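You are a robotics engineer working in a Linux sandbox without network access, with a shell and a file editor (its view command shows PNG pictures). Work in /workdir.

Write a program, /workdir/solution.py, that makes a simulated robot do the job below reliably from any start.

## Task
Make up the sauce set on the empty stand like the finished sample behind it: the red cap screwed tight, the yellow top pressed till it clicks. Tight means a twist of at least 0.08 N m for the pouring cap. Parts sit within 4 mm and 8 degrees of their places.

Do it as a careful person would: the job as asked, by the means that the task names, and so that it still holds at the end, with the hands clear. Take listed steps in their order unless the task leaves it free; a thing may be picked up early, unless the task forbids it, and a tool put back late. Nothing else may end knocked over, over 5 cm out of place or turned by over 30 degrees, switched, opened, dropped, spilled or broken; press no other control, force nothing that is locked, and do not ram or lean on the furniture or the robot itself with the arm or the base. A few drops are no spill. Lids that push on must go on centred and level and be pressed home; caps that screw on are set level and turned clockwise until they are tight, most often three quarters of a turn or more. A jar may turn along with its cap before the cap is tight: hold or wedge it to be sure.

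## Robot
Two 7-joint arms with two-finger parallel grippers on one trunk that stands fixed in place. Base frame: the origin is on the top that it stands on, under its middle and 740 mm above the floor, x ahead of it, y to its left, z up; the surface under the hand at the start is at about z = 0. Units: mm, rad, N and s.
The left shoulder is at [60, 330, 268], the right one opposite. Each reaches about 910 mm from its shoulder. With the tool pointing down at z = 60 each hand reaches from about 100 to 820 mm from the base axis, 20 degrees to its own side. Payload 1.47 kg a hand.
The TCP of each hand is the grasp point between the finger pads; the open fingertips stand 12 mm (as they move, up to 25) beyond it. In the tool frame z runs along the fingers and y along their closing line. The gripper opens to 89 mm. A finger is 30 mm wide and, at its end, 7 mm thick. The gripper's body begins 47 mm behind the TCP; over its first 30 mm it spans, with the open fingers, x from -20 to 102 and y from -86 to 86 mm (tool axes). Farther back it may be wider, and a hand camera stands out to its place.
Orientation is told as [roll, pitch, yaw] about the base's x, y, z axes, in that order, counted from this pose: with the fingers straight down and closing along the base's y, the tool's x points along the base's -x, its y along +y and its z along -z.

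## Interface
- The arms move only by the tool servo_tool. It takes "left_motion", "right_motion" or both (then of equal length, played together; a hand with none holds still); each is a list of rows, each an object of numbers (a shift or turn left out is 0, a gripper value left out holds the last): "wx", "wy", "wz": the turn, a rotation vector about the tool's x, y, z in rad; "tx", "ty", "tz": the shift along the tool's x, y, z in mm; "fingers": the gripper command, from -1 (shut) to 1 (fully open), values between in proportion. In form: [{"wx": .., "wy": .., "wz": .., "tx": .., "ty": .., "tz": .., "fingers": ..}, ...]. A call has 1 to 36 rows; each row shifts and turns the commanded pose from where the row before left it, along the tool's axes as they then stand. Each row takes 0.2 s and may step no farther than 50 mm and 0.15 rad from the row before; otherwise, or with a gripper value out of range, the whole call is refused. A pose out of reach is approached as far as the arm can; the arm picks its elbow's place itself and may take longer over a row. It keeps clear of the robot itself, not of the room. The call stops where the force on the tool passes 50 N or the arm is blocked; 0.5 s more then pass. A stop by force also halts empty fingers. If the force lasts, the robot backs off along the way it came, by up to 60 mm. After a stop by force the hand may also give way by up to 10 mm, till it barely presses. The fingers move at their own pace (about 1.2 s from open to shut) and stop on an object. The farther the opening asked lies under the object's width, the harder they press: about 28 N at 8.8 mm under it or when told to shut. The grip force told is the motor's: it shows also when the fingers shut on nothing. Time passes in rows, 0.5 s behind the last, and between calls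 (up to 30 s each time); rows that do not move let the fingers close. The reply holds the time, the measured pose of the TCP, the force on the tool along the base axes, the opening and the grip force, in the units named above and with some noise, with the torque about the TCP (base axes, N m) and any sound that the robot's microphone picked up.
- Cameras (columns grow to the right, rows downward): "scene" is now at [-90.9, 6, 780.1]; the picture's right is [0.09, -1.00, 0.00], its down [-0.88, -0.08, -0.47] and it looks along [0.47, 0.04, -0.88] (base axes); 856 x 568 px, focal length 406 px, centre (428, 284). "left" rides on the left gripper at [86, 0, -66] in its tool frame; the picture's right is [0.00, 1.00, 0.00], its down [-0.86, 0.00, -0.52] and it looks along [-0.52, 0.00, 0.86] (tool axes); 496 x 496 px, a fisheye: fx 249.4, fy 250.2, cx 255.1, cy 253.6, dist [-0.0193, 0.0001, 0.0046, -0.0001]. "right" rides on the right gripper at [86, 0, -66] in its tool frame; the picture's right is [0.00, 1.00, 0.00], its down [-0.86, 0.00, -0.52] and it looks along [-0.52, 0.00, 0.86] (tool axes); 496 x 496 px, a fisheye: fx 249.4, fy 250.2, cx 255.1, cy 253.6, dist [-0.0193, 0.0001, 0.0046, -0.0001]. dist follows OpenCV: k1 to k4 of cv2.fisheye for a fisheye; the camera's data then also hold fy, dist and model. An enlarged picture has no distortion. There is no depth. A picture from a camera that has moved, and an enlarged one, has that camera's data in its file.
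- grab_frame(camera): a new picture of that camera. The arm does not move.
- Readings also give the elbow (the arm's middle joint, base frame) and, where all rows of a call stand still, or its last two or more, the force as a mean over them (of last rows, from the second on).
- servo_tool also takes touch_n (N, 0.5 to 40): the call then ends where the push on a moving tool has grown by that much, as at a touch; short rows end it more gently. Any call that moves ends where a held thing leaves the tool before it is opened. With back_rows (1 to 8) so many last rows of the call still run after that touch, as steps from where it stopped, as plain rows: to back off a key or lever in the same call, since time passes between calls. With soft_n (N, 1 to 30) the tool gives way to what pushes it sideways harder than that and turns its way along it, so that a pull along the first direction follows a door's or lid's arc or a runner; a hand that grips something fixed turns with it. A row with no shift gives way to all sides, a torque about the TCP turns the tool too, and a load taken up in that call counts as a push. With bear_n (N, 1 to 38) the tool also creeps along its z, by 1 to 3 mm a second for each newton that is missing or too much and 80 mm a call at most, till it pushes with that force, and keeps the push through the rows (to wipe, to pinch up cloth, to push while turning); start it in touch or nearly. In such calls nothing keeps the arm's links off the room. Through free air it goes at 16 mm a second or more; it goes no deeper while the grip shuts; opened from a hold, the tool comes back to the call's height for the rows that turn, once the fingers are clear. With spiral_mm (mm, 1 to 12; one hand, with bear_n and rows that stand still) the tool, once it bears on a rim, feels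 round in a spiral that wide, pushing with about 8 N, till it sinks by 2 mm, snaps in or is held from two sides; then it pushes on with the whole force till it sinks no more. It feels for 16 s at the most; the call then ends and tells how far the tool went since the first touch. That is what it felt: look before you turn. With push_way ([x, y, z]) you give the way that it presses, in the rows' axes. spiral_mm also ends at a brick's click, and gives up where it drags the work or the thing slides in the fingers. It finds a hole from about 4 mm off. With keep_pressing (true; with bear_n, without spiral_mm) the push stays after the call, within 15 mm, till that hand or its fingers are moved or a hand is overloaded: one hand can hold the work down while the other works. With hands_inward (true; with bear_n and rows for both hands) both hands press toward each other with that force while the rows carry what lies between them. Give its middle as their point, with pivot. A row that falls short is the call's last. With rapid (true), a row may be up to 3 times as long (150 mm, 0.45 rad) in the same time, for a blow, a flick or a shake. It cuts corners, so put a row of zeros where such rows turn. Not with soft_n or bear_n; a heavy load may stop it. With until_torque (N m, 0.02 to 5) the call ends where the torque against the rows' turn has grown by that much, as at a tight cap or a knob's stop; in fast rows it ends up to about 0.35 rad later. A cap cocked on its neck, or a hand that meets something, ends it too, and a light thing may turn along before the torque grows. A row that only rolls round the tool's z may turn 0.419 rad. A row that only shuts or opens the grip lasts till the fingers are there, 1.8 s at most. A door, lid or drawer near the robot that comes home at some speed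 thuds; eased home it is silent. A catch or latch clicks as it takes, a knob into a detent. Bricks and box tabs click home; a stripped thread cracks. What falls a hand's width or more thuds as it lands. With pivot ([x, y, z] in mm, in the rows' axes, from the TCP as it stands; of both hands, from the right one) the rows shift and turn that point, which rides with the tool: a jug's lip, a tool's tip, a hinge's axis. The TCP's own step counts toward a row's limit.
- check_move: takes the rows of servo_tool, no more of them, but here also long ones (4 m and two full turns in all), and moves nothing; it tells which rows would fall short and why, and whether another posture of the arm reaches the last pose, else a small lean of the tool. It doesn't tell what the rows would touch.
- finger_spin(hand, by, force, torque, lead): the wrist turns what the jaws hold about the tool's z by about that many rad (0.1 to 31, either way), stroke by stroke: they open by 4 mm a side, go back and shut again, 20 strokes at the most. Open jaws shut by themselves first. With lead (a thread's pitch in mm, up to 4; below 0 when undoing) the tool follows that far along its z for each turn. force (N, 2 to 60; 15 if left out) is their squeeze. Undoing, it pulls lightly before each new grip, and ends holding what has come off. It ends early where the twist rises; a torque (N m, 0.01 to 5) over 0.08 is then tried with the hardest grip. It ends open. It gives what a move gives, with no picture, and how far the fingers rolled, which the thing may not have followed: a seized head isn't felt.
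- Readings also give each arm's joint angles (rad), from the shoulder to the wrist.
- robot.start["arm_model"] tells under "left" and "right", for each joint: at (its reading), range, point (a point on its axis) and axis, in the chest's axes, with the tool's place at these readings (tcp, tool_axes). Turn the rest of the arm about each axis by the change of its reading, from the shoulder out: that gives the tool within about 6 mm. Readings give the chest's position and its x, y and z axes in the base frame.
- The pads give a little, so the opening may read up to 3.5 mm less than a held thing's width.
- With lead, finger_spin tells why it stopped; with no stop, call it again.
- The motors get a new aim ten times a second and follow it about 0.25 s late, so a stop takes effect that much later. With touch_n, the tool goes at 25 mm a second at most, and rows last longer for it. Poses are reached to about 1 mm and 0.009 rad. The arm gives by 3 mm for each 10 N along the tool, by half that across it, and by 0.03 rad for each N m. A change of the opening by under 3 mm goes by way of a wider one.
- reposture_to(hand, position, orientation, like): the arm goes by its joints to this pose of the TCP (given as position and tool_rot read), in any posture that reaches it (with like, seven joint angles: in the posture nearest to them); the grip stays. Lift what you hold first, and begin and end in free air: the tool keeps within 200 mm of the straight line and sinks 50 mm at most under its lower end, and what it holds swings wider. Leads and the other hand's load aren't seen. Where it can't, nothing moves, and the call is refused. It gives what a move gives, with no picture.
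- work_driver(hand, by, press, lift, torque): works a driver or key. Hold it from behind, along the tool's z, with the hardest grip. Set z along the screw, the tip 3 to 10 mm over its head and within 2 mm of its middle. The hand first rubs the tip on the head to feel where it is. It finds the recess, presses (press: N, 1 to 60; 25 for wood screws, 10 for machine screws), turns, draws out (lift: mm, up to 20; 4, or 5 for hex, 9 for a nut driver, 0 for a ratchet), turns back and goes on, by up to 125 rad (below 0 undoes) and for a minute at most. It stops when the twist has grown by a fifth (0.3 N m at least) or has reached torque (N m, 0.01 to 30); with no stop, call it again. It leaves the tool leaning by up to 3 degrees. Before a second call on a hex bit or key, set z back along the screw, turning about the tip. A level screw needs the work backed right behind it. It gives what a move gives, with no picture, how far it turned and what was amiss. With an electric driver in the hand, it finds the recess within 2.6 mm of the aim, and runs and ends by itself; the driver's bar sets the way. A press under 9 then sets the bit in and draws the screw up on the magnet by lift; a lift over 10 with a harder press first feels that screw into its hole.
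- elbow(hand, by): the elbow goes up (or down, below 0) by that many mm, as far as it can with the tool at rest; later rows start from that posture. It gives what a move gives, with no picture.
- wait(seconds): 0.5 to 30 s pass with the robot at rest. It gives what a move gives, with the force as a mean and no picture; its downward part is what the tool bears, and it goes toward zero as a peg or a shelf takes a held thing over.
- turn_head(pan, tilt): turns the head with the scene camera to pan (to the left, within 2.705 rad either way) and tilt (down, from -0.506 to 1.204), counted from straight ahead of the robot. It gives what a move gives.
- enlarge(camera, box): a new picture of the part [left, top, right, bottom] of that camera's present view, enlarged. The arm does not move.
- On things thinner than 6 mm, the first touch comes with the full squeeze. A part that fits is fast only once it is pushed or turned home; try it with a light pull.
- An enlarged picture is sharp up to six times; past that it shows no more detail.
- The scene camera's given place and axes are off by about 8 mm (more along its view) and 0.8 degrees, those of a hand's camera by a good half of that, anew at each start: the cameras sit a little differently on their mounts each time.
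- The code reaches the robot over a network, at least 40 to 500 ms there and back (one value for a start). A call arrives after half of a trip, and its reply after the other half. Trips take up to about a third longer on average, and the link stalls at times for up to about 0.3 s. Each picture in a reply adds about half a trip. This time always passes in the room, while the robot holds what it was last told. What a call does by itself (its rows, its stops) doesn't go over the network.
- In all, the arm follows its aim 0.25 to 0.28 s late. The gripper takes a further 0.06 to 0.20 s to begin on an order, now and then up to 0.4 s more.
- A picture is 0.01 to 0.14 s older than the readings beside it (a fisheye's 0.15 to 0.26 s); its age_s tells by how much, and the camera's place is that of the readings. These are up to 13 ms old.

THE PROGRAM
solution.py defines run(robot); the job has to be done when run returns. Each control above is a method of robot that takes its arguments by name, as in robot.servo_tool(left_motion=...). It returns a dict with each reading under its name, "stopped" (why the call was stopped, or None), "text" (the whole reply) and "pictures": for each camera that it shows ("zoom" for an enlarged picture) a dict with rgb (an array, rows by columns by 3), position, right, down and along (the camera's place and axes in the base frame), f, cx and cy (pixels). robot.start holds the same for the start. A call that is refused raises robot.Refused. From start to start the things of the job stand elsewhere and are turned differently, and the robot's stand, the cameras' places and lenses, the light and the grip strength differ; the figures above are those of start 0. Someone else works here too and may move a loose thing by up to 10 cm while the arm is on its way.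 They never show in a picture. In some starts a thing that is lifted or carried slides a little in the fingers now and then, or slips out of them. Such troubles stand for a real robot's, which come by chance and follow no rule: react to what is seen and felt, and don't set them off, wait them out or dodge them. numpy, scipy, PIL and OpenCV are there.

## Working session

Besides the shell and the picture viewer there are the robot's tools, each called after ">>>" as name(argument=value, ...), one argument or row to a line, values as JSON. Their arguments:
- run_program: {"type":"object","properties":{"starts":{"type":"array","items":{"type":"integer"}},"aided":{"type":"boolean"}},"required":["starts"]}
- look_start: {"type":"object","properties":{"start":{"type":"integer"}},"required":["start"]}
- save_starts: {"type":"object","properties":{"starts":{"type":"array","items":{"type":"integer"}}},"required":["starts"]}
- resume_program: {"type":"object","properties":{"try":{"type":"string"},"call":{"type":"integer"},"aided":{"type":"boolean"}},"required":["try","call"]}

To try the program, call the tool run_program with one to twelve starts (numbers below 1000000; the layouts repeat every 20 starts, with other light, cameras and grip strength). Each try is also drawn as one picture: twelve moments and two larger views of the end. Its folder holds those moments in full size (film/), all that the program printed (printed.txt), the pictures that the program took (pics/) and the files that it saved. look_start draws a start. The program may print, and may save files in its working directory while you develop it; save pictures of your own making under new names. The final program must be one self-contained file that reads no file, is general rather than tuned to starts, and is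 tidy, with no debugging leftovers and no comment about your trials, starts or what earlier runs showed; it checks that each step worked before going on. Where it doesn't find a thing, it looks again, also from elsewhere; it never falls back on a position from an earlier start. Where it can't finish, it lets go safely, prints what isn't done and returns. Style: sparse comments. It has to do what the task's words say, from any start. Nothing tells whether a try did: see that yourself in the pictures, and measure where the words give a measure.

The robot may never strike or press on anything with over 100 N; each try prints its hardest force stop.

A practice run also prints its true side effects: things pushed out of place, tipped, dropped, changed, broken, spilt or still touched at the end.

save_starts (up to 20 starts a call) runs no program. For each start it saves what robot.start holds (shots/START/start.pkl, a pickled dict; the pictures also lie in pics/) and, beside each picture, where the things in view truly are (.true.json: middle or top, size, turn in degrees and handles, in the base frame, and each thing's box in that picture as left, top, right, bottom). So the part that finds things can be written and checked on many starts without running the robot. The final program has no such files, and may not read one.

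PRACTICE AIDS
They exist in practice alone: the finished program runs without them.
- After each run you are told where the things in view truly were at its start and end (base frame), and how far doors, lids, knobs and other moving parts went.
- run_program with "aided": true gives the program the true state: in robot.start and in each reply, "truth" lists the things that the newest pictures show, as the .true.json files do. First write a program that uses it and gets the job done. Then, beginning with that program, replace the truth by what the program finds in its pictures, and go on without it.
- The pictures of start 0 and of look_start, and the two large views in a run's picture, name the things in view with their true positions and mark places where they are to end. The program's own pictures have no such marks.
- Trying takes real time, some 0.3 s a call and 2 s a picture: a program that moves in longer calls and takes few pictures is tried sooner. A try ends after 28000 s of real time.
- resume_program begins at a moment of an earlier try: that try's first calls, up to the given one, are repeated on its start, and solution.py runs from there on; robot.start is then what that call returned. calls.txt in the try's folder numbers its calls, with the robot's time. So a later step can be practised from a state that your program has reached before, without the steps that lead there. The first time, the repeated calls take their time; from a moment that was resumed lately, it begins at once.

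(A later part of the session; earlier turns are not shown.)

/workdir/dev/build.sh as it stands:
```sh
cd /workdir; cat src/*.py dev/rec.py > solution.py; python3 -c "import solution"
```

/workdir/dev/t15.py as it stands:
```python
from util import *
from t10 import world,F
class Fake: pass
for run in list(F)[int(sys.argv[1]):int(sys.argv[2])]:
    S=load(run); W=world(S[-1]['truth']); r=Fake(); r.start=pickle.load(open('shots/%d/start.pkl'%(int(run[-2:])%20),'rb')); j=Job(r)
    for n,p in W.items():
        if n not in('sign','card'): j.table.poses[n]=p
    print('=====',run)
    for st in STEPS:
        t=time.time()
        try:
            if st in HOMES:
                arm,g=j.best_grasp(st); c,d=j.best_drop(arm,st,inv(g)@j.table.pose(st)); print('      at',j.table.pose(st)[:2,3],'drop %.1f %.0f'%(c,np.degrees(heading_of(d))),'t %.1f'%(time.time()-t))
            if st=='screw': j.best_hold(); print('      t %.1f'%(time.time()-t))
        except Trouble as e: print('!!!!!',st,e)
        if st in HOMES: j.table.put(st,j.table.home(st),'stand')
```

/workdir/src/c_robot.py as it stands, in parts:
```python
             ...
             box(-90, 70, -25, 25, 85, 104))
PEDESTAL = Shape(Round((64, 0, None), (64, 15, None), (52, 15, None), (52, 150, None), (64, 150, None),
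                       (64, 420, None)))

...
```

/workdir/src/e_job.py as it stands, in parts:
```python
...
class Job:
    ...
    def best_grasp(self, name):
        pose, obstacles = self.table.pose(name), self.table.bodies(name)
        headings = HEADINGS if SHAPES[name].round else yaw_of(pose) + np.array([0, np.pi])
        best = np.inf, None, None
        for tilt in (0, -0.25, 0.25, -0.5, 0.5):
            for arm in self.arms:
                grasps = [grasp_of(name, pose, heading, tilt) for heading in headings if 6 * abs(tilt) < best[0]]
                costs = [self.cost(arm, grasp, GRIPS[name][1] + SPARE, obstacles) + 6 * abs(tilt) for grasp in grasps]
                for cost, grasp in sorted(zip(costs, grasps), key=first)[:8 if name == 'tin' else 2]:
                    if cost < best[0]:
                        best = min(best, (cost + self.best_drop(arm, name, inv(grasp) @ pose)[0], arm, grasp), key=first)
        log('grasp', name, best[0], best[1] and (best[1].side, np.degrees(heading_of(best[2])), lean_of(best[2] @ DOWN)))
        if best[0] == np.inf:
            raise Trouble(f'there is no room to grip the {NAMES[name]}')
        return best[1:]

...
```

```bash
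cd /workdir && python3 - <<'E'
p='src/c_robot.py'; s=open(p).read()
s=s.replace('''(52, 150, None), (64, 150, None),
                       (64, 420, None)))''','''(52, 150, None), (57, 150, None),
                       (57, 400, None)))''')
open(p,'w').write(s)
p='src/e_job.py'; s=open(p).read()
s=s.replace("for tilt in (0, -0.25, 0.25, -0.5, 0.5):","for tilt in (0, -0.25, 0.25, -0.5, 0.5, -0.7, 0.7):")
open(p,'w').write(s)
E
export OMP_NUM_THREADS=1 OPENBLAS_NUM_THREADS=1; python3 dev/t15.py 7 8 | tail -2; sh dev/build.sh
```

```text
grasp sign 10.45 ('left', 127.0, 0.7)
      at [157. 405.] drop 1.5 -86 t 0.2
```

>>> run_program(
  starts=[0,1,2,3],
  aided=true,
)

```text
start 0: the program ran to its end; ended at 788 s after 438 calls; force stops 2, the hardest at 50 N; side effects: none; picture: runs/019_start0/film.png
truly, at the start (base frame, mm): sauce stand middle [340.0, 87.0, 15.0], turned -84.0 degrees; sauce bottle middle [260.0, -216.0, 44.0], turned 34.0 degrees; spice tin middle [353.0, 323.0, 31.0], turned 80.0 degrees; mustard pot middle [434.0, -171.0, 23.0], turned -32.0 degrees; toothpick pot middle [469.0, 266.0, 33.0], turned -18.0 degrees; table number sign middle [261.0, 344.0, 66.0], turned -68.0 degrees; mustard pot lid middle [476.0, 98.0, 14.0], turned -76.0 degrees; pouring cap middle [213.0, 164.0, 17.0], turned -40.0 degrees; shaker top middle [178.0, -215.0, 7.0], turned 169.0 degrees; sample mustard pot lid middle [564.0, 30.0, 63.0], turned -90.0 degrees; sample toothpick pot middle [564.0, -30.0, 43.0], turned -90.0 degrees; sample pouring cap middle [564.0, 162.0, 101.0], turned -90.0 degrees; sample shaker top middle [564.0, 94.0, 69.0], turned 0.0 degrees; sample mustard pot middle [564.0, 30.0, 33.0], turned -90.0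 degrees; sign holder middle [261.0, 344.0, 12.0], turned -68.0 degrees; sample card middle [580.0, -180.0, 35.0], turned -90.0 degrees
truly, at the end (base frame, mm): sauce stand middle [340.0, 87.0, 15.0], turned -83.0 degrees; sauce bottle middle [314.0, 175.0, 54.0], turned -85.0 degrees; spice tin middle [323.0, 109.0, 41.0], turned 5.0 degrees; mustard pot middle [329.0, 44.0, 33.0], turned -12.0 degrees; toothpick pot middle [337.0, -14.0, 43.0], turned 124.0 degrees; table number sign middle [375.0, 90.0, 68.0], turned 96.0 degrees; mustard pot lid middle [330.0, 43.0, 63.0], turned -9.0 degrees; pouring cap middle [314.0, 175.0, 101.0], turned 40.0 degrees; shaker top middle [323.0, 109.0, 70.0], turned 124.0 degrees; sign holder middle [261.0, 344.0, 12.0], turned -68.0 degrees; divider middle [90.0, -890.0, 36.0], turned -90.0 degrees; divider holder middle [90.0, -890.0, 11.0], turned -90.0 degrees
t asked; the commanded pose is now the measured one'}
 704.1 #390 stroke 34.0 17.0 [ 0.01  0.02 -0.05] [-0.2 -0.9  0.3] 110.39 stopped in row 2 (right hand): the torque grew by the amount asked; the commanded pose is now the measured one
 708.0 #393 measure cap 0.28 [-0.72  1.83  0.91] [0. 0. 0.]
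screw: the red cap is not where it was
 715.0 #396 STEP screw 715.0
 715.0 #396 hold plan 25.73 left -165.0 1.03 [ 67.5 -37.5]
 717.3 #397    REPLY reposture_to {'stopped': 'stopped (right hand): the force on the tool passed its limit at 50 N (the readings are from after the stop); the commanded pose is now the measured one'}
screw: the right arm did not arrive: stopped (right hand): the force on the tool passed its limit at 50 N (the readings are from after the stop); the commanded pose is now the measured one
 717.3 #397 STEP screw 717.3
 717.3 #397 hold plan 31.2 left 30.0 1.03 [-142.5  157.5]
 725.4 #403    REPLY check_move {'every row is in reach': ''}
 728.5 #405 measure stand 0.6 [ 0.04 -0.29  0.  ] [0.   0.   0.01]
 728.5 #405 measure bottle 0.55 [ 1.11 -0.42  0.  ] [ 0.  0. -0.]
 737.9 #409 holding 46.8 [-0.4  1.3  0.5]
 745.7 #413 measure cap 0.86 [ 0.96 -0.   -6.11] [0. 0. 0.]
 759.0 #422    REPLY servo_tool {'stopped': 'stopped in row 3 (right hand): the torque grew by the amount asked; the commanded pose is now the measured one'}
 759.0 #422 stroke 33.1 16.4 [ 0.02  0.04 -0.09] [-1.6  1.1 -0.7] -155.59 stopped in row 3 (right hand): the torque grew by the amount asked; the commanded pose is now the measured one
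 766.3 #426    REPLY servo_tool {'stopped': 'stopped in row 4 (right hand): the torque grew by the amount asked; the commanded pose is now the measured one'}
 766.3 #426 stroke 33.5 17.0 [ 0.03 -0.03 -0.11] [-0.5 -0.1  1. ] -155.82 stopped in row 4 (right hand): the torque grew by the amount asked; the commanded pose is now the measured one
 769.7 #429 measure cap 0.86 [-0.08 -0.04 -0.28] [ 0.  0. -0.]
 769.7 #429 cap True [-0.06  0.26  0.72]
The sauce set is made up.
 787.4 #436 cpu 79.41
 787.4 #436 FINAL tin [1.81 0.13 0.6 ] turn -2.0 tilt 0
 787.4 #436 FINAL bottle [ 1.09 -1.36  0.4 ] turn 0.0 tilt 0
 787.4 #436 FINAL pot [ 0.01 -1.35  0.  ] turn 0.0 tilt 0
 787.4 #436 FINAL picks [0.69 0.2  1.  ] turn 0.0 tilt 0
 787.4 #436 FINAL lid [ 1.01 -2.35  0.5 ] turn 0.0 tilt 0
 787.4 #436 FINAL cap [ 1.09 -1.36  0.  ] turn 0.0 tilt 0
 787.4 #436 FINAL top [1.81 0.13 1.  ] turn 0.0 tilt 0
 787.4 #436 FINAL sign [ 1.25 -1.14  0.  ] turn -1.0 tilt 0

start 1: the program ran to its end; ended at 703 s after 441 calls; force stops 0; side effects: none; picture: runs/019_start1/film.png
truly, at the start (base frame, mm): sauce stand middle [289.0, 34.0, 15.0], turned -104.0 degrees; sauce bottle middle [408.0, -193.0, 44.0], turned -84.0 degrees; spice tin middle [430.0, 351.0, 31.0], turned 158.0 degrees; mustard pot middle [196.0, -164.0, 23.0], turned 95.0 degrees; toothpick pot middle [457.0, 149.0, 33.0], turned -32.0 degrees; table number sign middle [271.0, 356.0, 66.0], turned -87.0 degrees; mustard pot lid middle [430.0, 27.0, 14.0], turned -66.0 degrees; pouring cap middle [279.0, 250.0, 17.0], turned -61.0 degrees; shaker top middle [292.0, -254.0, 7.0], turned 59.0 degrees; sample mustard pot lid middle [564.0, -20.0, 63.0], turned -90.0 degrees; sample toothpick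 pot middle [564.0, -80.0, 43.0], turned -90.0 degrees; sample shaker top middle [564.0, 44.0, 69.0], turned 0.0 degrees; sample mustard pot middle [564.0, -20.0, 33.0], turned -90.0 degrees; sample table number sign middle [614.0, 20.0, 68.0], turned -90.0 degrees; sample spice tin middle [564.0, 44.0, 41.0], turned 0.0 degrees; sample pouring cap middle [564.0, 112.0, 101.0], turned -90.0 degrees
truly, at the end (base frame, mm): sauce stand middle [289.0, 34.0, 15.0], turned -104.0 degrees; sauce bottle middle [297.0, 127.0, 54.0], turned 95.0 degrees; spice tin middle [279.0, 60.0, 41.0], turned -15.0 degrees; mustard pot middle [263.0, -1.0, 33.0], turned 98.0 degrees; toothpick pot middle [250.0, -60.0, 43.0], turned -16.0 degrees; table number sign middle [322.0, 24.0, 68.0], turned 76.0 degrees; mustard pot lid middle [263.0, 0.0, 63.0], turned -68.0 degrees; pouring cap middle [297.0, 127.0, 101.0], turned -46.0 degrees; shaker top middle [279.0, 60.0, 70.0], turned -149.0 degrees; sign holder middle [271.0, 356.0, 12.0], turned -87.0 degrees
05 yaw 76.0 vs 75.99
 676.1 #421 down sign True 17.5 [ 0.   0.2 -0.7]
 677.2 #422    TRUTH held sign err [-1.27 -1.11 17.5 ] tilt 1 vs 0.15 yaw 76.0 vs 75.99
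 677.2 #423    TRUTH held sign err [-0.31 -0.    0.09] tilt 1 vs 0.56 yaw 76.0 vs 75.99
 677.2 #423 hold sign 0.95 [0.83 0.14 0.  ] 0.93 [ 1.67  0.21 -1.82] [-0.14 -0.38 -0.  ]
 677.2 #423 measure stand 0.81 [-0.32 -0.31  0.  ] [0. 0. 0.]
 678.7 #424    TRUTH held sign err [  1.03   0.77 -10.92] tilt 0 vs 0.56 yaw 76.0 vs 75.99
 679.8 #425    TRUTH held sign err [-1.72  0.97 -0.2 ] tilt 0 vs 0.15 yaw 76.0 vs 75.48
 681.2 #426    TRUTH held sign err [-0.64  1.97 -6.3 ] tilt 0 vs 0.15 yaw 76.0 vs 75.99
 681.2 #426 down sign True 17.6 [-0.7  0.  -0.3]
 682.2 #427    TRUTH held sign err [-0.86 -0.35 17.4 ] tilt 1 vs 0.27 yaw 76.0 vs 75.99
 682.2 #428    TRUTH held sign err [-0.25  0.51 -0.12] tilt 1 vs 0.26 yaw 76.0 vs 75.99
 682.2 #428 hold sign 0.92 [-0.42 -0.31  0.  ] 0.89 [ 0.4  -0.27 -1.76] [-0.1 -0.3 -0. ]
 682.2 #428 measure stand 0.8 [0.25 0.18 0.  ] [ 0.  0. -0.]
 683.8 #429    TRUTH held sign err [  1.35   0.17 -11.11] tilt 1 vs 0.26 yaw 76.0 vs 75.99
 684.9 #430    TRUTH held sign err [-1.15  2.4  -0.01] tilt 0 vs 0.3 yaw 76.0 vs 75.99
 685.9 #431    TRUTH held sign err [-1.11  1.02  0.2 ] tilt 0 vs 0.26 yaw 76.0 vs 75.99
 687.0 #432    TRUTH held sign err [-2.11 -0.98  0.1 ] tilt 1 vs 0.26 yaw 76.0 vs 75.99
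 688.0 #433    TRUTH held sign err [-0.05  0.2   0.29] tilt 1 vs 0.3 yaw 76.0 vs 75.99
 689.1 #434    TRUTH held sign err [-1.25  2.3   1.29] tilt 0 vs 0.3 yaw 76.0 vs 75.99
 692.0 #435    TRUTH held sign err [ -1.75  -0.19 -24.5 ] tilt 1 vs 0.27 yaw 76.0 vs 75.48
 692.0 #435 down sign True 0.3 [-0.5  0.4  0.8]
 693.2 #436    TRUTH held sign err [-1.29 -0.5  -0.3 ] tilt 0 vs 0.11 yaw 76.0 vs 75.99
 695.3 #438 measure stand 0.85 [-0.03  0.02  0.  ] [0. 0. 0.]
 695.3 #438 measure sign 0.94 [ 0.06 -0.37  0.  ] [ 0.01 -0.    0.  ]
 695.3 #438 inspect sign [ 0.06 -0.37  0.  ] 0.17 0.29
The sauce set is made up.
 702.4 #441 cpu 60.81
 702.4 #441 FINAL tin [-0.28 -1.16  0.6 ] turn -1.0 tilt 0
 702.4 #441 FINAL bottle [ 1.27 -0.14  0.4 ] turn 0.0 tilt 0
 702.4 #441 FINAL pot [-0.8  -0.06  0.  ] turn 0.0 tilt 0
 702.4 #441 FINAL picks [ 0.72 -0.84  1.  ] turn 0.0 tilt 0
 702.4 #441 FINAL lid [-0.8   0.94  0.5 ] turn 0.0 tilt 0
 702.4 #441 FINAL cap [ 1.27 -0.14  0.  ] turn 0.0 tilt 0
 702.4 #441 FINAL top [-0.28 -1.16  1.  ] turn 0.0 tilt 0
 702.4 #441 FINAL sign [ 0.01 -1.77  0.  ] turn 0.0 tilt 0

start 2: the program ran to its end; ended at 683 s after 454 calls; force stops 1, the hardest at 50 N; side effects: none; picture: runs/019_start2/film.png
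truly, at the start (base frame, mm): sauce stand middle [295.0, -21.0, 15.0], turned -93.0 degrees; sauce bottle middle [202.0, -413.0, 44.0], turned 149.0 degrees; spice tin middle [422.0, 93.0, 31.0], turned -5.0 degrees; mustard pot middle [151.0, -128.0, 23.0], turned 119.0 degrees; toothpick pot middle [400.0, 14.0, 33.0], turned -11.0 degrees; table number sign middle [293.0, 282.0, 66.0], turned -93.0 degrees; mustard pot lid middle [329.0, -247.0, 14.0], turned -160.0 degrees; pouring cap middle [192.0, 195.0, 17.0], turned -161.0 degrees; shaker top middle [201.0, -257.0, 7.0], turned -92.0 degrees; sample pouring cap middle [564.0, 62.0, 101.0], turned -90.0 degrees; sample shaker top middle [564.0, -6.0, 69.0], turned 0.0 degrees; sample sauce bottle middle [564.0, 62.0, 54.0], turned -90.0 degrees; sample spice tin middle [564.0, -6.0, 41.0], turned 0.0 degrees; sample mustard pot lid middle [564.0, -70.0, 63.0], turned -90.0 degrees; sample table number sign middle [614.0, -30.0, 68.0], turned -90.0 degrees; sample mustard pot middle [564.0, -70.0, 33.0], turned -90.0 degrees
truly, at the end (base frame, mm): sauce stand middle [296.0, -22.0, 15.0], turned -93.0 degrees; sauce bottle middle [286.0, 70.0, 54.0], turned 124.0 degrees; spice tin middle [281.0, 3.0, 41.0], turned 175.0 degrees; mustard pot middle [278.0, -62.0, 33.0], turned 141.0 degrees; toothpick pot middle [274.0, -121.0, 43.0], turned -45.0 degrees; table number sign middle [329.0, -24.0, 68.0], turned -93.0 degrees; mustard pot lid middle [278.0, -61.0, 63.0], turned -172.0 degrees; pouring cap middle [286.0, 70.0, 101.0], turned 138.0 degrees; shaker top middle [281.0, 3.0, 69.0], turned 156.0 degrees; sign holder middle [294.0, 282.0, 12.0], turned -93.0 degrees
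 sign err [ -1.24  -0.01 -24.39] tilt 0 vs 0.06 yaw -93.0 vs 86.63
 579.5 #383 down sign True 0.09 [-0.2  1.1  0.5]
 580.7 #384    TRUTH held sign err [-1.14 -0.31 -0.09] tilt 0 vs 0.15 yaw -93.0 vs 86.63
 582.6 #386 measure stand 0.77 [-0.24  0.23  0.  ] [ 0.  0. -0.]
 582.6 #386 measure sign 0.94 [-0.59  0.47  0.  ] [ 0.01 -0.    0.  ]
 582.6 #386 inspect sign [-0.59  0.47  0.  ] 0.24 0.38
 582.6 #386 STEP screw 582.6
 582.6 #386 hold plan 23.75 left 15.0 1.03 [-172.5  142.5]
 589.5 #391    REPLY check_move {'every row is in reach': ''}
 591.6 #393 measure stand 0.61 [0.9  0.95 0.  ] [0. 0. 0.]
 591.6 #393 measure bottle 0.61 [ 0.34 -1.07  0.  ] [ 0.  0. -0.]
 603.1 #401 holding 45.9 [-0.4  0.7  0.4]
 609.5 #405 measure cap 0.38 [-1.93 -0.91 -1.24] [0. 0. 0.]
screw: the red cap is not where it was
 615.8 #408 STEP screw 615.8
 615.8 #408 hold plan 23.96 left 90.0 1.03 [142.5  75. ]
 624.4 #414    REPLY check_move {'every row is in reach': ''}
 626.6 #416 measure stand 0.69 [-1.7  -0.21  0.  ] [ 0.    0.   -0.01]
 626.6 #416 measure bottle 0.66 [-0.12  0.47  0.  ] [0. 0. 0.]
 637.0 #423 holding 47.1 [-1.3  0.4  0.8]
 645.4 #427 measure cap 0.81 [ 0.02 -1.33 -5.96] [ 0.  0. -0.]
 658.8 #439    REPLY servo_tool {'stopped': 'stopped in row 2 (right hand): the torque grew by the amount asked; the commanded pose is now the measured one'}
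 658.8 #439 stroke 34.6 19.4 [ 0.05  0.01 -0.09] [-0.2 -0.1 -0.5] 140.98 stopped in row 2 (right hand): the torque grew by the amount asked; the commanded pose is now the measured one
 665.7 #444    REPLY servo_tool {'stopped': 'stopped in row 3 (right hand): the torque grew by the amount asked; the commanded pose is now the measured one'}
 665.7 #444 stroke 34.0 22.4 [ 0.    0.05 -0.18] [ 0.4 -0.7 -0.6] 138.29 stopped in row 3 (right hand): the torque grew by the amount asked; the commanded pose is now the measured one
 668.9 #447 measure cap 0.8 [-0.4   0.04  0.17] [ 0.  0. -0.]
 668.9 #447 cap True [-0.43 -0.36  1.07]
The sauce set is made up.
 683.1 #454 cpu 65.1
 683.1 #454 FINAL tin [-0.28  0.2   0.6 ] turn -2.0 tilt 0
 683.1 #454 FINAL bottle [ 1.16 -0.71  0.4 ] turn 0.0 tilt 0
 683.1 #454 FINAL pot [ 0.07 -0.89  0.  ] turn 0.0 tilt 0
 683.1 #454 FINAL picks [-0.79  0.03  1.  ] turn 0.0 tilt 0
 683.1 #454 FINAL lid [0.07 0.11 0.5 ] turn 0.0 tilt 0
 683.1 #454 FINAL cap [ 1.16 -0.71  0.  ] turn 0.0 tilt 0
 683.1 #454 FINAL top [-0.28  0.2   0.  ] turn 0.0 tilt 0
 683.1 #454 FINAL sign [-0.95 -0.22  0.  ] turn 0.0 tilt 0

start 3: the program ran to its end; ended at 753 s after 516 calls; force stops 0; side effects: none; picture: runs/019_start3/film.png
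truly, at the start (base frame, mm): sauce stand middle [301.0, -46.0, 15.0], turned -90.0 degrees; sauce bottle middle [168.0, -244.0, 44.0], turned 84.0 degrees; spice tin middle [132.0, 66.0, 31.0], turned 23.0 degrees; mustard pot middle [456.0, -111.0, 23.0], turned -95.0 degrees; toothpick pot middle [385.0, 19.0, 33.0], turned -168.0 degrees; table number sign middle [271.0, 279.0, 66.0], turned -93.0 degrees; mustard pot lid middle [441.0, 189.0, 14.0], turned -161.0 degrees; pouring cap middle [312.0, 127.0, 17.0], turned -136.0 degrees; shaker top middle [420.0, -229.0, 7.0], turned -53.0 degrees; sample pouring cap middle [564.0, 62.0, 101.0], turned -90.0 degrees; sample sauce bottle middle [564.0, 62.0, 54.0], turned -90.0 degrees; sample mustard pot lid middle [564.0, -70.0, 63.0], turned -90.0 degrees; sample toothpick pot middle [564.0, -130.0, 43.0], turned -90.0 degrees; sample shaker top middle [564.0, -6.0, 69.0], turned 0.0 degrees; sample mustard pot middle [564.0, -70.0, 33.0], turned -90.0 degrees; sample spice tin middle [564.0, -6.0, 41.0], turned 0.0 degrees
truly, at the end (base frame, mm): sauce stand middle [310.0, -57.0, 15.0], turned -93.0 degrees; sauce bottle middle [298.0, 35.0, 54.0], turned 80.0 degrees; spice tin middle [295.0, -33.0, 41.0], turned -2.0 degrees; mustard pot middle [292.0, -97.0, 33.0], turned -55.0 degrees; toothpick pot middle [291.0, -156.0, 43.0], turned -93.0 degrees; table number sign middle [344.0, -60.0, 68.0], turned 87.0 degrees; mustard pot lid middle [291.0, -98.0, 63.0], turned -178.0 degrees; pouring cap middle [298.0, 35.0, 101.0], turned 52.0 degrees; shaker top middle [295.0, -33.0, 69.0], turned 63.0 degrees; sign holder middle [271.0, 279.0, 12.0], turned -93.0 degrees
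73    TRUTH held sign err [ 0.57  0.71 15.9 ] tilt 1 vs 0.35 yaw 87.0 vs 87.23
 683.7 #474    TRUTH held sign err [0.17 0.28 0.18] tilt 1 vs 0.38 yaw 87.0 vs 86.72
 683.7 #474 hold sign 0.93 [ 0.02 -0.2   0.  ] 0.89 [ 3.36  0.01 -1.43] [-0.11  1.04 -0.  ]
 683.7 #474 measure stand 0.75 [-0.19  0.32  0.  ] [ 0.  0. -0.]
 685.1 #475    TRUTH held sign err [ 0.97  1.31 -9.82] tilt 1 vs 0.38 yaw 87.0 vs 86.72
 687.7 #476    TRUTH held sign err [ -0.59   0.89 -24.11] tilt 1 vs 0.18 yaw 87.0 vs 86.72
 687.7 #476 down sign True 0.11 [-0.1  0.   1.3]
 688.9 #477    TRUTH held sign err [-0.6  -0.01 -0.11] tilt 0 vs 0.12 yaw 87.0 vs 86.72
 690.8 #479 measure stand 0.81 [ 0.33 -0.05  0.  ] [0. 0. 0.]
 690.8 #479 measure sign 0.93 [-0.67 -0.29  0.  ] [0.01 0.   0.01]
 690.8 #479 inspect sign [-0.67 -0.29  0.  ] -0.11 0.41
 690.8 #479 STEP screw 690.8
 690.8 #479 hold plan 23.06 left 105.0 1.03 [-22.5 -75. ]
 698.8 #484    REPLY check_move {'every row is in reach': ''}
 704.6 #486 measure stand 0.82 [-0.76  0.96  0.  ] [ 0.  0. -0.]
 704.6 #486 measure bottle 0.7 [-1.37  1.1   0.  ] [ 0.  0. -0.]
 713.3 #491 holding 46.1 [1.3 0.2 1. ]
 720.1 #495 measure cap 0.83 [-0.67 -0.14 -5.97] [0. 0. 0.]
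 727.9 #501    REPLY servo_tool {'stopped': 'stopped in row 3 (right hand): the torque grew by the amount asked; the commanded pose is now the measured one'}
 727.9 #501 stroke 33.4 27.5 [ 0.01 -0.02 -0.11] [ 1.7  0.  -0.5] -25.59 stopped in row 3 (right hand): the torque grew by the amount asked; the commanded pose is now the measured one
 733.3 #505    REPLY servo_tool {'stopped': 'stopped in row 2 (right hand): the torque grew by the amount asked; the commanded pose is now the measured one'}
 733.3 #505 stroke 33.2 27.5 [ 0.   -0.02 -0.12] [ 0.1 -0.3  0.3] -23.98 stopped in row 2 (right hand): the torque grew by the amount asked; the commanded pose is now the measured one
 736.5 #508 measure cap 0.81 [-0.39 -0.62 -0.28] [0. 0. 0.]
 736.5 #508 cap True [ 0.07 -1.58  0.62]
The sauce set is made up.
 752.5 #515 cpu 74.97
 752.5 #515 FINAL tin [-0.28 -0.8   0.6 ] turn 1.0 tilt 0
 752.5 #515 FINAL bottle [-0.84 -0.71  0.4 ] turn 0.0 tilt 0
 752.5 #515 FINAL pot [ 0.07 -0.89  0.  ] turn 0.0 tilt 0
 752.5 #515 FINAL picks [2.21 0.03 1.  ] turn 0.0 tilt 0
 752.5 #515 FINAL lid [-0.93 -1.89  0.5 ] turn 0.0 tilt 0
 752.5 #515 FINAL cap [-0.84 -0.71  0.  ] turn 0.0 tilt 0
 752.5 #515 FINAL top [-0.28 -0.8   0.  ] turn 0.0 tilt 0
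 752.5 #515 FINAL sign [ 0.05 -1.22  0.  ] turn 0.0 tilt 0
```

```bash
cd /workdir && grep -v "TRUTH held" runs/019_start0/printed.txt | cut -c1-260 | head -230
```

```text
   0.0 #0 STEP tin 0.0
  77.5 #37 grasp tin 4.54 ('left', 0.0, 0.0)
  98.6 #44    REPLY check_move {'every row is in reach': ''}
 102.5 #47 measure tin 0.87 [ 0.4 -0.2  0. ] [0. 0. 0.]
 102.5 #47 label True 80.0
 107.2 #49 measure tin 0.85 [-0.16 -0.1   0.  ] [ 0.  0. -0.]
 107.2 #49 label True 80.0
 111.0 #51 measure tin 0.76 [-0.14  0.03  0.  ] [ 0.  0. -0.]
 111.0 #51 label True 80.0
 115.7 #54 gripped tin 35.0 28.3
 123.9 #59 hold tin 0.68 [ 0.29 -0.02  0.  ] 0.68 [0.11 0.06 0.14] [-0.17 -0.1   0.  ]
 127.6 #61 hold tin 0.69 [0.34 0.58 0.  ] 0.67 [0.25 0.7  0.11] [-0.43  0.15 -0.  ]
 127.6 #61 measure stand 0.88 [-0.51 -0.05  0.  ] [ 0.  0. -0.]
 138.6 #68 down tin True -0.09 [-0.3 -0.4  0.3]
 142.2 #71 measure stand 0.91 [ 0.02 -0.19  0.  ] [ 0.  0. -0.]
 142.2 #71 measure tin 0.79 [ 1.11 -0.26  0.14] [ 0.  0. -0.]
 142.2 #71 inspect tin [ 1.11 -0.26  0.14] -1.24 0.0
 142.2 #71 STEP bottle 142.2
 142.2 #71 grasp bottle 8.26 ('left', -165.00000000000003, 0.0)
bottle: reposture_to was refused: it found no way there; nothing moved
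 148.6 #72 STEP bottle 148.6
 148.6 #72 grasp bottle 8.26 ('left', -165.00000000000003, 0.0)
bottle: reposture_to was refused: it found no way there; nothing moved
 148.6 #72 STEP pot 148.6
 148.6 #72 grasp pot 5.82 ('right', -90.0, 0.0)
 164.1 #78    REPLY check_move {'every row is in reach': ''}
 167.4 #81 measure pot 0.85 [-0.26  0.14  0.  ] [0. 0. 0.]
 172.0 #83 measure pot 0.82 [ 0.03 -0.1   0.  ] [0. 0. 0.]
 175.2 #85 measure pot 0.71 [-0.04 -0.03  0.  ] [0. 0. 0.]
 178.5 #87 gripped pot 39.7 28.1
 186.5 #92 hold pot 0.65 [ 0.51 -0.01  0.  ] 0.65 [-0.12 -0.08  0.26] [ 0.1  -0.44  0.  ]
 189.8 #94 hold pot 0.36 [ 0.26 -0.22  0.  ] 0.64 [-1.08 -0.16  2.72] [-0.25 -0.46  0.  ]
 189.8 #94 measure stand 0.82 [0.22 1.13 0.  ] [0. 0. 0.]
 201.2 #101 down pot True 0.18 [0.2 0.5 0.2]
 204.6 #104 measure stand 0.79 [ 0.33 -0.13  0.  ] [0. 0. 0.]
 204.6 #104 measure pot 0.79 [-0.06 -0.93  0.34] [0. 0. 0.]
 204.6 #104 inspect pot [-0.06 -0.93  0.34] 0.0 0.0
 204.6 #104 STEP picks 204.6
 204.6 #104 grasp picks 5.46 ('left', -90.0, 0.0)
 219.6 #111    REPLY check_move {'every row is in reach': ''}
 223.0 #114 measure picks 0.81 [-0.11  0.1   0.  ] [0. 0. 0.]
 226.8 #116 measure picks 0.81 [ 0.2  -0.03  0.  ] [0. 0. 0.]
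 231.9 #119 measure picks 0.78 [-0.08  0.31  0.  ] [0. 0. 0.]
 234.2 #120 gripped picks 28.2 27.9
 244.6 #125 hold picks 0.76 [-1.87  0.88 -0.  ] 0.82 [-1.56  0.93 -0.91] [-0.34 -0.75 -0.  ]
 248.3 #127 hold picks 0.7 [ 0.37  0.04 -0.  ] 0.73 [0.2  0.08 0.22] [-0.19  0.    0.  ]
 248.3 #127 measure stand 0.59 [0.7  0.18 0.  ] [ 0.  0. -0.]
 253.1 #129 down picks True -0.0 [-0.9 -0.4  0.2]
 256.9 #132 measure stand 0.66 [0.12 0.5  0.  ] [ 0.  0. -0.]
 256.9 #132 measure picks 0.85 [0.65 0.11 0.11] [ 0.  0. -0.]
 256.9 #132 inspect picks [0.65 0.11 0.11] 0.0 0.0
 256.9 #132 STEP lid 256.9
 256.9 #132 grasp lid 2.72 ('left', -150.00000000000003, 0.0)
 267.1 #137    REPLY check_move {'every row is in reach': ''}
 271.0 #140 measure lid 0.87 [0.19 0.4  0.  ] [0. 0. 0.]
 276.7 #142 measure lid 0.88 [ 0.37 -0.02  0.  ] [0. 0. 0.]
 280.9 #145 measure lid 0.78 [-0.    0.35  0.  ] [0. 0. 0.]
 283.1 #146 gripped lid 14.7 27.4
 291.2 #151 hold lid 0.84 [ 0.13  0.17 -0.  ] 0.83 [ 0.78  0.15 -0.8 ] [0.01 0.59 0.  ]
 294.5 #153 hold lid 0.75 [0.32 0.04 0.  ] 0.68 [ 0.96  0.13 -2.36] [-0.04 -4.6   0.  ]
 294.5 #153 measure stand 0.86 [ 0.58 -0.8   0.  ] [ 0.  0. -0.]
 294.5 #153 measure pot 0.63 [-0.15  0.21  0.  ] [ 0.  0. -0.]
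 300.9 #157 down lid True 0.4 [-0.4 -0.2  0.6]
 304.3 #160 measure stand 0.81 [-0.18 -0.08  0.  ] [0. 0. 0.]
 304.3 #160 measure lid 0.83 [ 0.78 -0.22 -0.01] [0. 0. 0.]
 304.3 #160 inspect lid [ 0.78 -0.22 -0.01] 0.0 0.0
 304.3 #160 STEP top 304.3
 304.3 #160 grasp top 10.39 ('right', 119.99999999999997, 0.5000000000000006)
 320.4 #167    REPLY check_move {'every row is in reach': ''}
 323.7 #170 measure top 0.89 [0.07 0.11 0.  ] [0. 0. 0.]
 329.2 #172 measure top 0.86 [ 0.14 -0.19  0.  ] [0. 0. 0.]
 333.1 #175 measure top 0.77 [ 0.29 -0.39  0.  ] [0. 0. 0.]
 336.5 #177 gripped top 36.2 27.7
 345.0 #182 hold top 0.39 [2.35 0.15 0.  ] 0.84 [0.88 0.03 3.49] [0.45 2.26 0.03]
 348.9 #184 hold top 0.73 [-0.08  0.07  0.  ] 0.73 [-0.06  0.04 -0.06] [ 0.03 -0.45  0.  ]
 348.9 #184 measure stand 0.79 [ 0.3  -0.03  0.  ] [ 0.  0. -0.]
 348.9 #184 measure tin 0.75 [-0.11  0.22  0.  ] [ 0.  0. -0.]
 356.5 #189 down top True 3.13 [ 0.1  1.2 -0.5]
 357.7 #191 hold top 0.36 [0.82 0.15 0.  ] 0.75 [-1.63 -0.13  0.13] [  0.21 -11.76  -0.02]
 357.7 #191 measure stand 0.82 [-0.23  0.29  0.  ] [ 0.  0. -0.]
 357.7 #191 measure tin 0.73 [0.05 0.11 0.  ] [0. 0. 0.]
 369.0 #198 down top True -1.28 [-0.8 -0.2  1.3]
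 372.5 #201 measure stand 0.81 [ 0.2 -0.3  0. ] [0. 0. 0.]
 372.5 #201 measure top 0.92 [ 0.46  1.14 -0.15] [0. 0. 0.]
 372.5 #201 inspect top [0.46 1.14 1.85] 0.0 0.0
 372.5 #201 STEP click 372.5
 388.8 #209 measure stand 0.8 [ 0.1  -0.19  0.  ] [0. 0. 0.]
 388.8 #209 measure top 0.95 [ 0.24 -0.75  0.55] [0. 0. 0.]
 400.4 #216    REPLY servo_tool {'heard': 'snap'}
 400.4 #216 press [ 0.22 -0.32 -0.46] [ 0.4 -1.   0.6] snap
 404.5 #219 measure stand 0.8 [0.01 0.24 0.  ] [ 0.  0. -0.]
 404.5 #219 measure top 0.95 [ 0.23 -0.97  0.6 ] [0. 0. 0.]
 404.5 #219 top [0.68 0.17 2.6 ]
 404.5 #219 STEP sign 404.5
 404.5 #219 grasp sign 4.26 ('left', 112.09602653972614, 0.0)
 411.5 #224    REPLY check_move {'every row is in reach': ''}
 414.9 #227 measure sign 0.83 [-0.42 -0.3   0.  ] [-0.01  0.   -0.01]
 417.4 #229 measure sign 0.82 [ 0.05 -0.07  0.  ] [ 0. -0. -0.]
 421.5 #231 measure sign 0.88 [ 0.45 -0.06  0.  ] [-0.   -0.    0.01]
 423.9 #232 gripped sign 6.2 26.9
 435.4 #237 hold sign 0.86 [ 0.59  0.23 -0.  ] 0.84 [ 1.48  0.01 -2.02] [ 0.14 -0.32  0.  ]
 439.1 #239 hold sign 0.93 [ 0.22 -0.1   0.  ] 0.87 [ 3.36 -0.56 -1.48] [0.32 0.93 0.  ]
 439.1 #239 measure stand 0.76 [-0.88 -0.13  0.  ] [0. 0. 0.]
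 445.2 #242 down sign True -0.09 [0.  0.2 1.2]
 448.8 #245 measure stand 0.75 [ 0.05 -0.16  0.  ] [ 0.  0. -0.]
 448.8 #245 measure sign 0.9 [ 0.4  -0.23  0.  ] [-0.  0.  0.]
 448.8 #245 inspect sign [ 0.4  -0.23  0.  ] 0.44 0.11
 448.8 #245 STEP bottle 448.8
 448.8 #245 grasp bottle 8.28 ('left', 29.999999999999964, 0.0)
 461.1 #250    REPLY check_move {'every row is in reach': ''}
 464.9 #253 measure bottle 0.7 [ 0.61 -0.28  0.  ] [0. 0. 0.]
 468.3 #255 measure bottle 0.71 [-0.08 -0.14  0.  ] [0. 0. 0.]
 474.2 #258 measure bottle 0.72 [0.17 0.27 0.  ] [0. 0. 0.]
 476.4 #259 gripped bottle 47.8 28.1
 486.2 #264 hold bottle 0.2 [ 1.91 -0.29 -0.  ] 0.28 [-1.31  0.22  5.68] [-0.83 -4.74 -0.  ]
 490.8 #266 hold bottle 0.22 [ 1.87 -0.11 -0.  ] 0.29 [-0.79  0.04  4.27] [-0.28 -5.16  0.  ]
 490.8 #266 measure stand 0.82 [-0.23  0.25  0.  ] [0. 0. 0.]
 500.9 #273    REPLY servo_tool {'stopped': 'stopped in row 3 (left hand): the force on the tool passed its limit at 50 N (the readings are from after the stop); the commanded pose is now the measured one'}
 500.9 #273 down bottle True 20.5 [ 0.1 -0.5 -2.2]
 502.1 #275 hold bottle 0.25 [0.6  0.18 0.  ] 0.41 [0.56 0.25 7.68] [-0.08  0.45  0.  ]
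 502.1 #275 measure stand 0.84 [0.08 0.25 0.  ] [ 0.  0. -0.]
 511.9 #281 down bottle True 10.62 [ 0.7  0.8 -2.2]
 513.1 #283 hold bottle 0.39 [-0.08 -0.14 -0.  ] 0.76 [-0.25 -0.07  9.86] [-0.13 -0.92 -0.  ]
 513.1 #283 measure stand 0.85 [ 0.27 -0.34  0.  ] [0. 0. 0.]
 522.3 #288 down bottle True 1.06 [ 0.2 -0.1 -2.1]
 526.3 #291 measure stand 0.8 [-0.57  0.11  0.  ] [ 0.    0.   -0.01]
 526.3 #291 measure bottle 0.88 [-1.02 -0.53 -0.82] [ 0.  0. -0.]
 526.3 #291 inspect bottle [-1.02 -0.53 -0.82] 0.0 0.0
 526.3 #291 STEP cap 526.3
 526.3 #291 grasp cap 3.6 ('left', -165.00000000000003, 0.0)
 533.7 #296    REPLY check_move {'every row is in reach': ''}
 537.7 #299 measure cap 0.9 [-0.06  0.24  0.  ] [0. 0. 0.]
 543.0 #301 measure cap 0.9 [ 0.04 -0.13  0.  ] [0. 0. 0.]
 551.5 #307 measure cap 0.78 [0.11 0.55 0.  ] [0. 0. 0.]
 553.8 #308 gripped cap 34.6 27.9
 562.4 #313 hold cap 0.8 [0.46 0.14 0.  ] 0.79 [ 0.79  0.12 -0.27] [-0.03  0.16 -0.  ]
 565.9 #315 hold cap 0.78 [0.04 0.24 0.  ] 0.79 [ 0.5   0.28 -0.43] [-0.12  0.1  -0.  ]
 565.9 #315 measure stand 0.8 [-0.26 -0.31  0.  ] [0. 0. 0.]
 565.9 #315 measure bottle 0.78 [-0.02 -0.19  0.  ] [ 0.  0. -0.]
 570.0 #317 down cap True 0.2 [ 0.6  0.4 -0.5]
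 573.7 #320 measure stand 0.79 [-0.57 -0.19  0.  ] [0. 0. 0.]
 573.7 #320 measure cap 0.88 [-0.09  0.17  0.36] [0. 0. 0.]
 573.7 #320 inspect cap [-0.09  0.17  6.36] 0.0 0.0
 573.7 #320 STEP screw 573.7
 573.7 #320 hold plan 23.59 left 60.0 1.03 [112.5   7.5]
 581.8 #325    REPLY check_move {'every row is in reach': ''}
 584.8 #327 measure stand 0.68 [0.99 0.21 0.  ] [ 0.  0. -0.]
 584.8 #327 measure bottle 0.71 [-0.27  0.18  0.  ] [0. 0. 0.]
 596.2 #333 holding 47.8 [-0.7  0.  -0.2]
 604.2 #337 measure cap 0.87 [-0.   -0.11  1.11] [0. 0. 0.]
 620.0 #346 stroke 33.7 18.0 [ 0.   -0.06  0.01] [-0.5  1.1 -0.4] 7.37 None
 632.1 #352 stroke 34.2 18.9 [ 0.04 -0.03 -0.02] [ 1.1  4.  -0.1] 7.48 None
 642.9 #357 stroke 33.5 18.8 [-0.03  0.    0.  ] [0.1 0.2 0.7] 7.2 None
 654.8 #363 stroke 34.3 18.9 [ 0.05 -0.01  0.01] [ 2.4  1.  -0.6] 7.37 None
 666.5 #369 stroke 33.7 17.8 [0.02 0.   0.02] [ 0.6  0.  -0.5] 7.6 None
 679.0 #375 stroke 34.6 19.4 [ 0.06 -0.01 -0.02] [ 0.6 -0.5  0.5] 7.31 None
 696.3 #385    REPLY servo_tool {'stopped': 'stopped in row 17 (right hand): the torque grew by the amount asked; the commanded pose is now the measured one'}
 696.3 #385 stroke 33.6 17.7 [-0.03  0.   -0.02] [-0.4  0.1  0.5] 22.38 stopped in row 17 (right hand): the torque grew by the amount asked; the commanded pose is now the measured one
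 704.1 #390    REPLY servo_tool {'stopped': 'stopped in row 2 (right hand): the torque grew by the amount asked; the commanded pose is now the measured one'}
 704.1 #390 stroke 34.0 17.0 [ 0.01  0.02 -0.05] [-0.2 -0.9  0.3] 110.39 stopped in row 2 (right hand): the torque grew by the amount asked; the commanded pose is now the measured one
 708.0 #393 measure cap 0.28 [-0.72  1.83  0.91] [0. 0. 0.]
screw: the red cap is not where it was
 715.0 #396 STEP screw 715.0
 715.0 #396 hold plan 25.73 left -165.0 1.03 [ 67.5 -37.5]
 717.3 #397    REPLY reposture_to {'stopped': 'stopped (right hand): the force on the tool passed its limit at 50 N (the readings are from after the stop); the commanded pose is now the measured one'}
screw: the right arm did not arrive: stopped (right hand): the force on the tool passed its limit at 50 N (the readings are from after the stop); the commanded pose is now the measured one
 717.3 #397 STEP screw 717.3
 717.3 #397 hold plan 31.2 left 30.0 1.03 [-142.5  157.5]
 725.4 #403    REPLY check_move {'every row is in reach': ''}
 728.5 #405 measure stand 0.6 [ 0.04 -0.29  0.  ] [0.   0.   0.01]
 728.5 #405 measure bottle 0.55 [ 1.11 -0.42  0.  ] [ 0.  0. -0.]
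 737.9 #409 holding 46.8 [-0.4  1.3  0.5]
 745.7 #413 measure cap 0.86 [ 0.96 -0.   -6.11] [0. 0. 0.]
 759.0 #422    REPLY servo_tool {'stopped': 'stopped in row 3 (right hand): the torque grew by the amount asked; the commanded pose is now the measured one'}
 759.0 #422 stroke 33.1 16.4 [ 0.02  0.04 -0.09] [-1.6  1.1 -0.7] -155.59 stopped in row 3 (right hand): the torque grew by the amount asked; the commanded pose is now the measured one
 766.3 #426    REPLY servo_tool {'stopped': 'stopped in row 4 (right hand): the torque grew by the amount asked; the commanded pose is now the measured one'}
 766.3 #426 stroke 33.5 17.0 [ 0.03 -0.03 -0.11] [-0.5 -0.1  1. ] -155.82 stopped in row 4 (right hand): the torque grew by the amount asked; the commanded pose is now the measured one
 769.7 #429 measure cap 0.86 [-0.08 -0.04 -0.28] [ 0.  0. -0.]
 769.7 #429 cap True [-0.06  0.26  0.72]
The sauce set is made up.
 787.4 #436 cpu 79.41
 787.4 #436 FINAL tin [1.81 0.13 0.6 ] turn -2.0 tilt 0
 787.4 #436 FINAL bottle [ 1.09 -1.36  0.4 ] turn 0.0 tilt 0
 787.4 #436 FINAL pot [ 0.01 -1.35  0.  ] turn 0.0 tilt 0
 787.4 #436 FINAL picks [0.69 0.2  1.  ] turn 0.0 tilt 0
 787.4 #436 FINAL lid [ 1.01 -2.35  0.5 ] turn 0.0 tilt 0
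 787.4 #436 FINAL cap [ 1.09 -1.36  0.  ] turn 0.0 tilt 0
 787.4 #436 FINAL top [1.81 0.13 1.  ] turn 0.0 tilt 0
 787.4 #436 FINAL sign [ 1.25 -1.14  0.  ] turn -1.0 tilt 0
```

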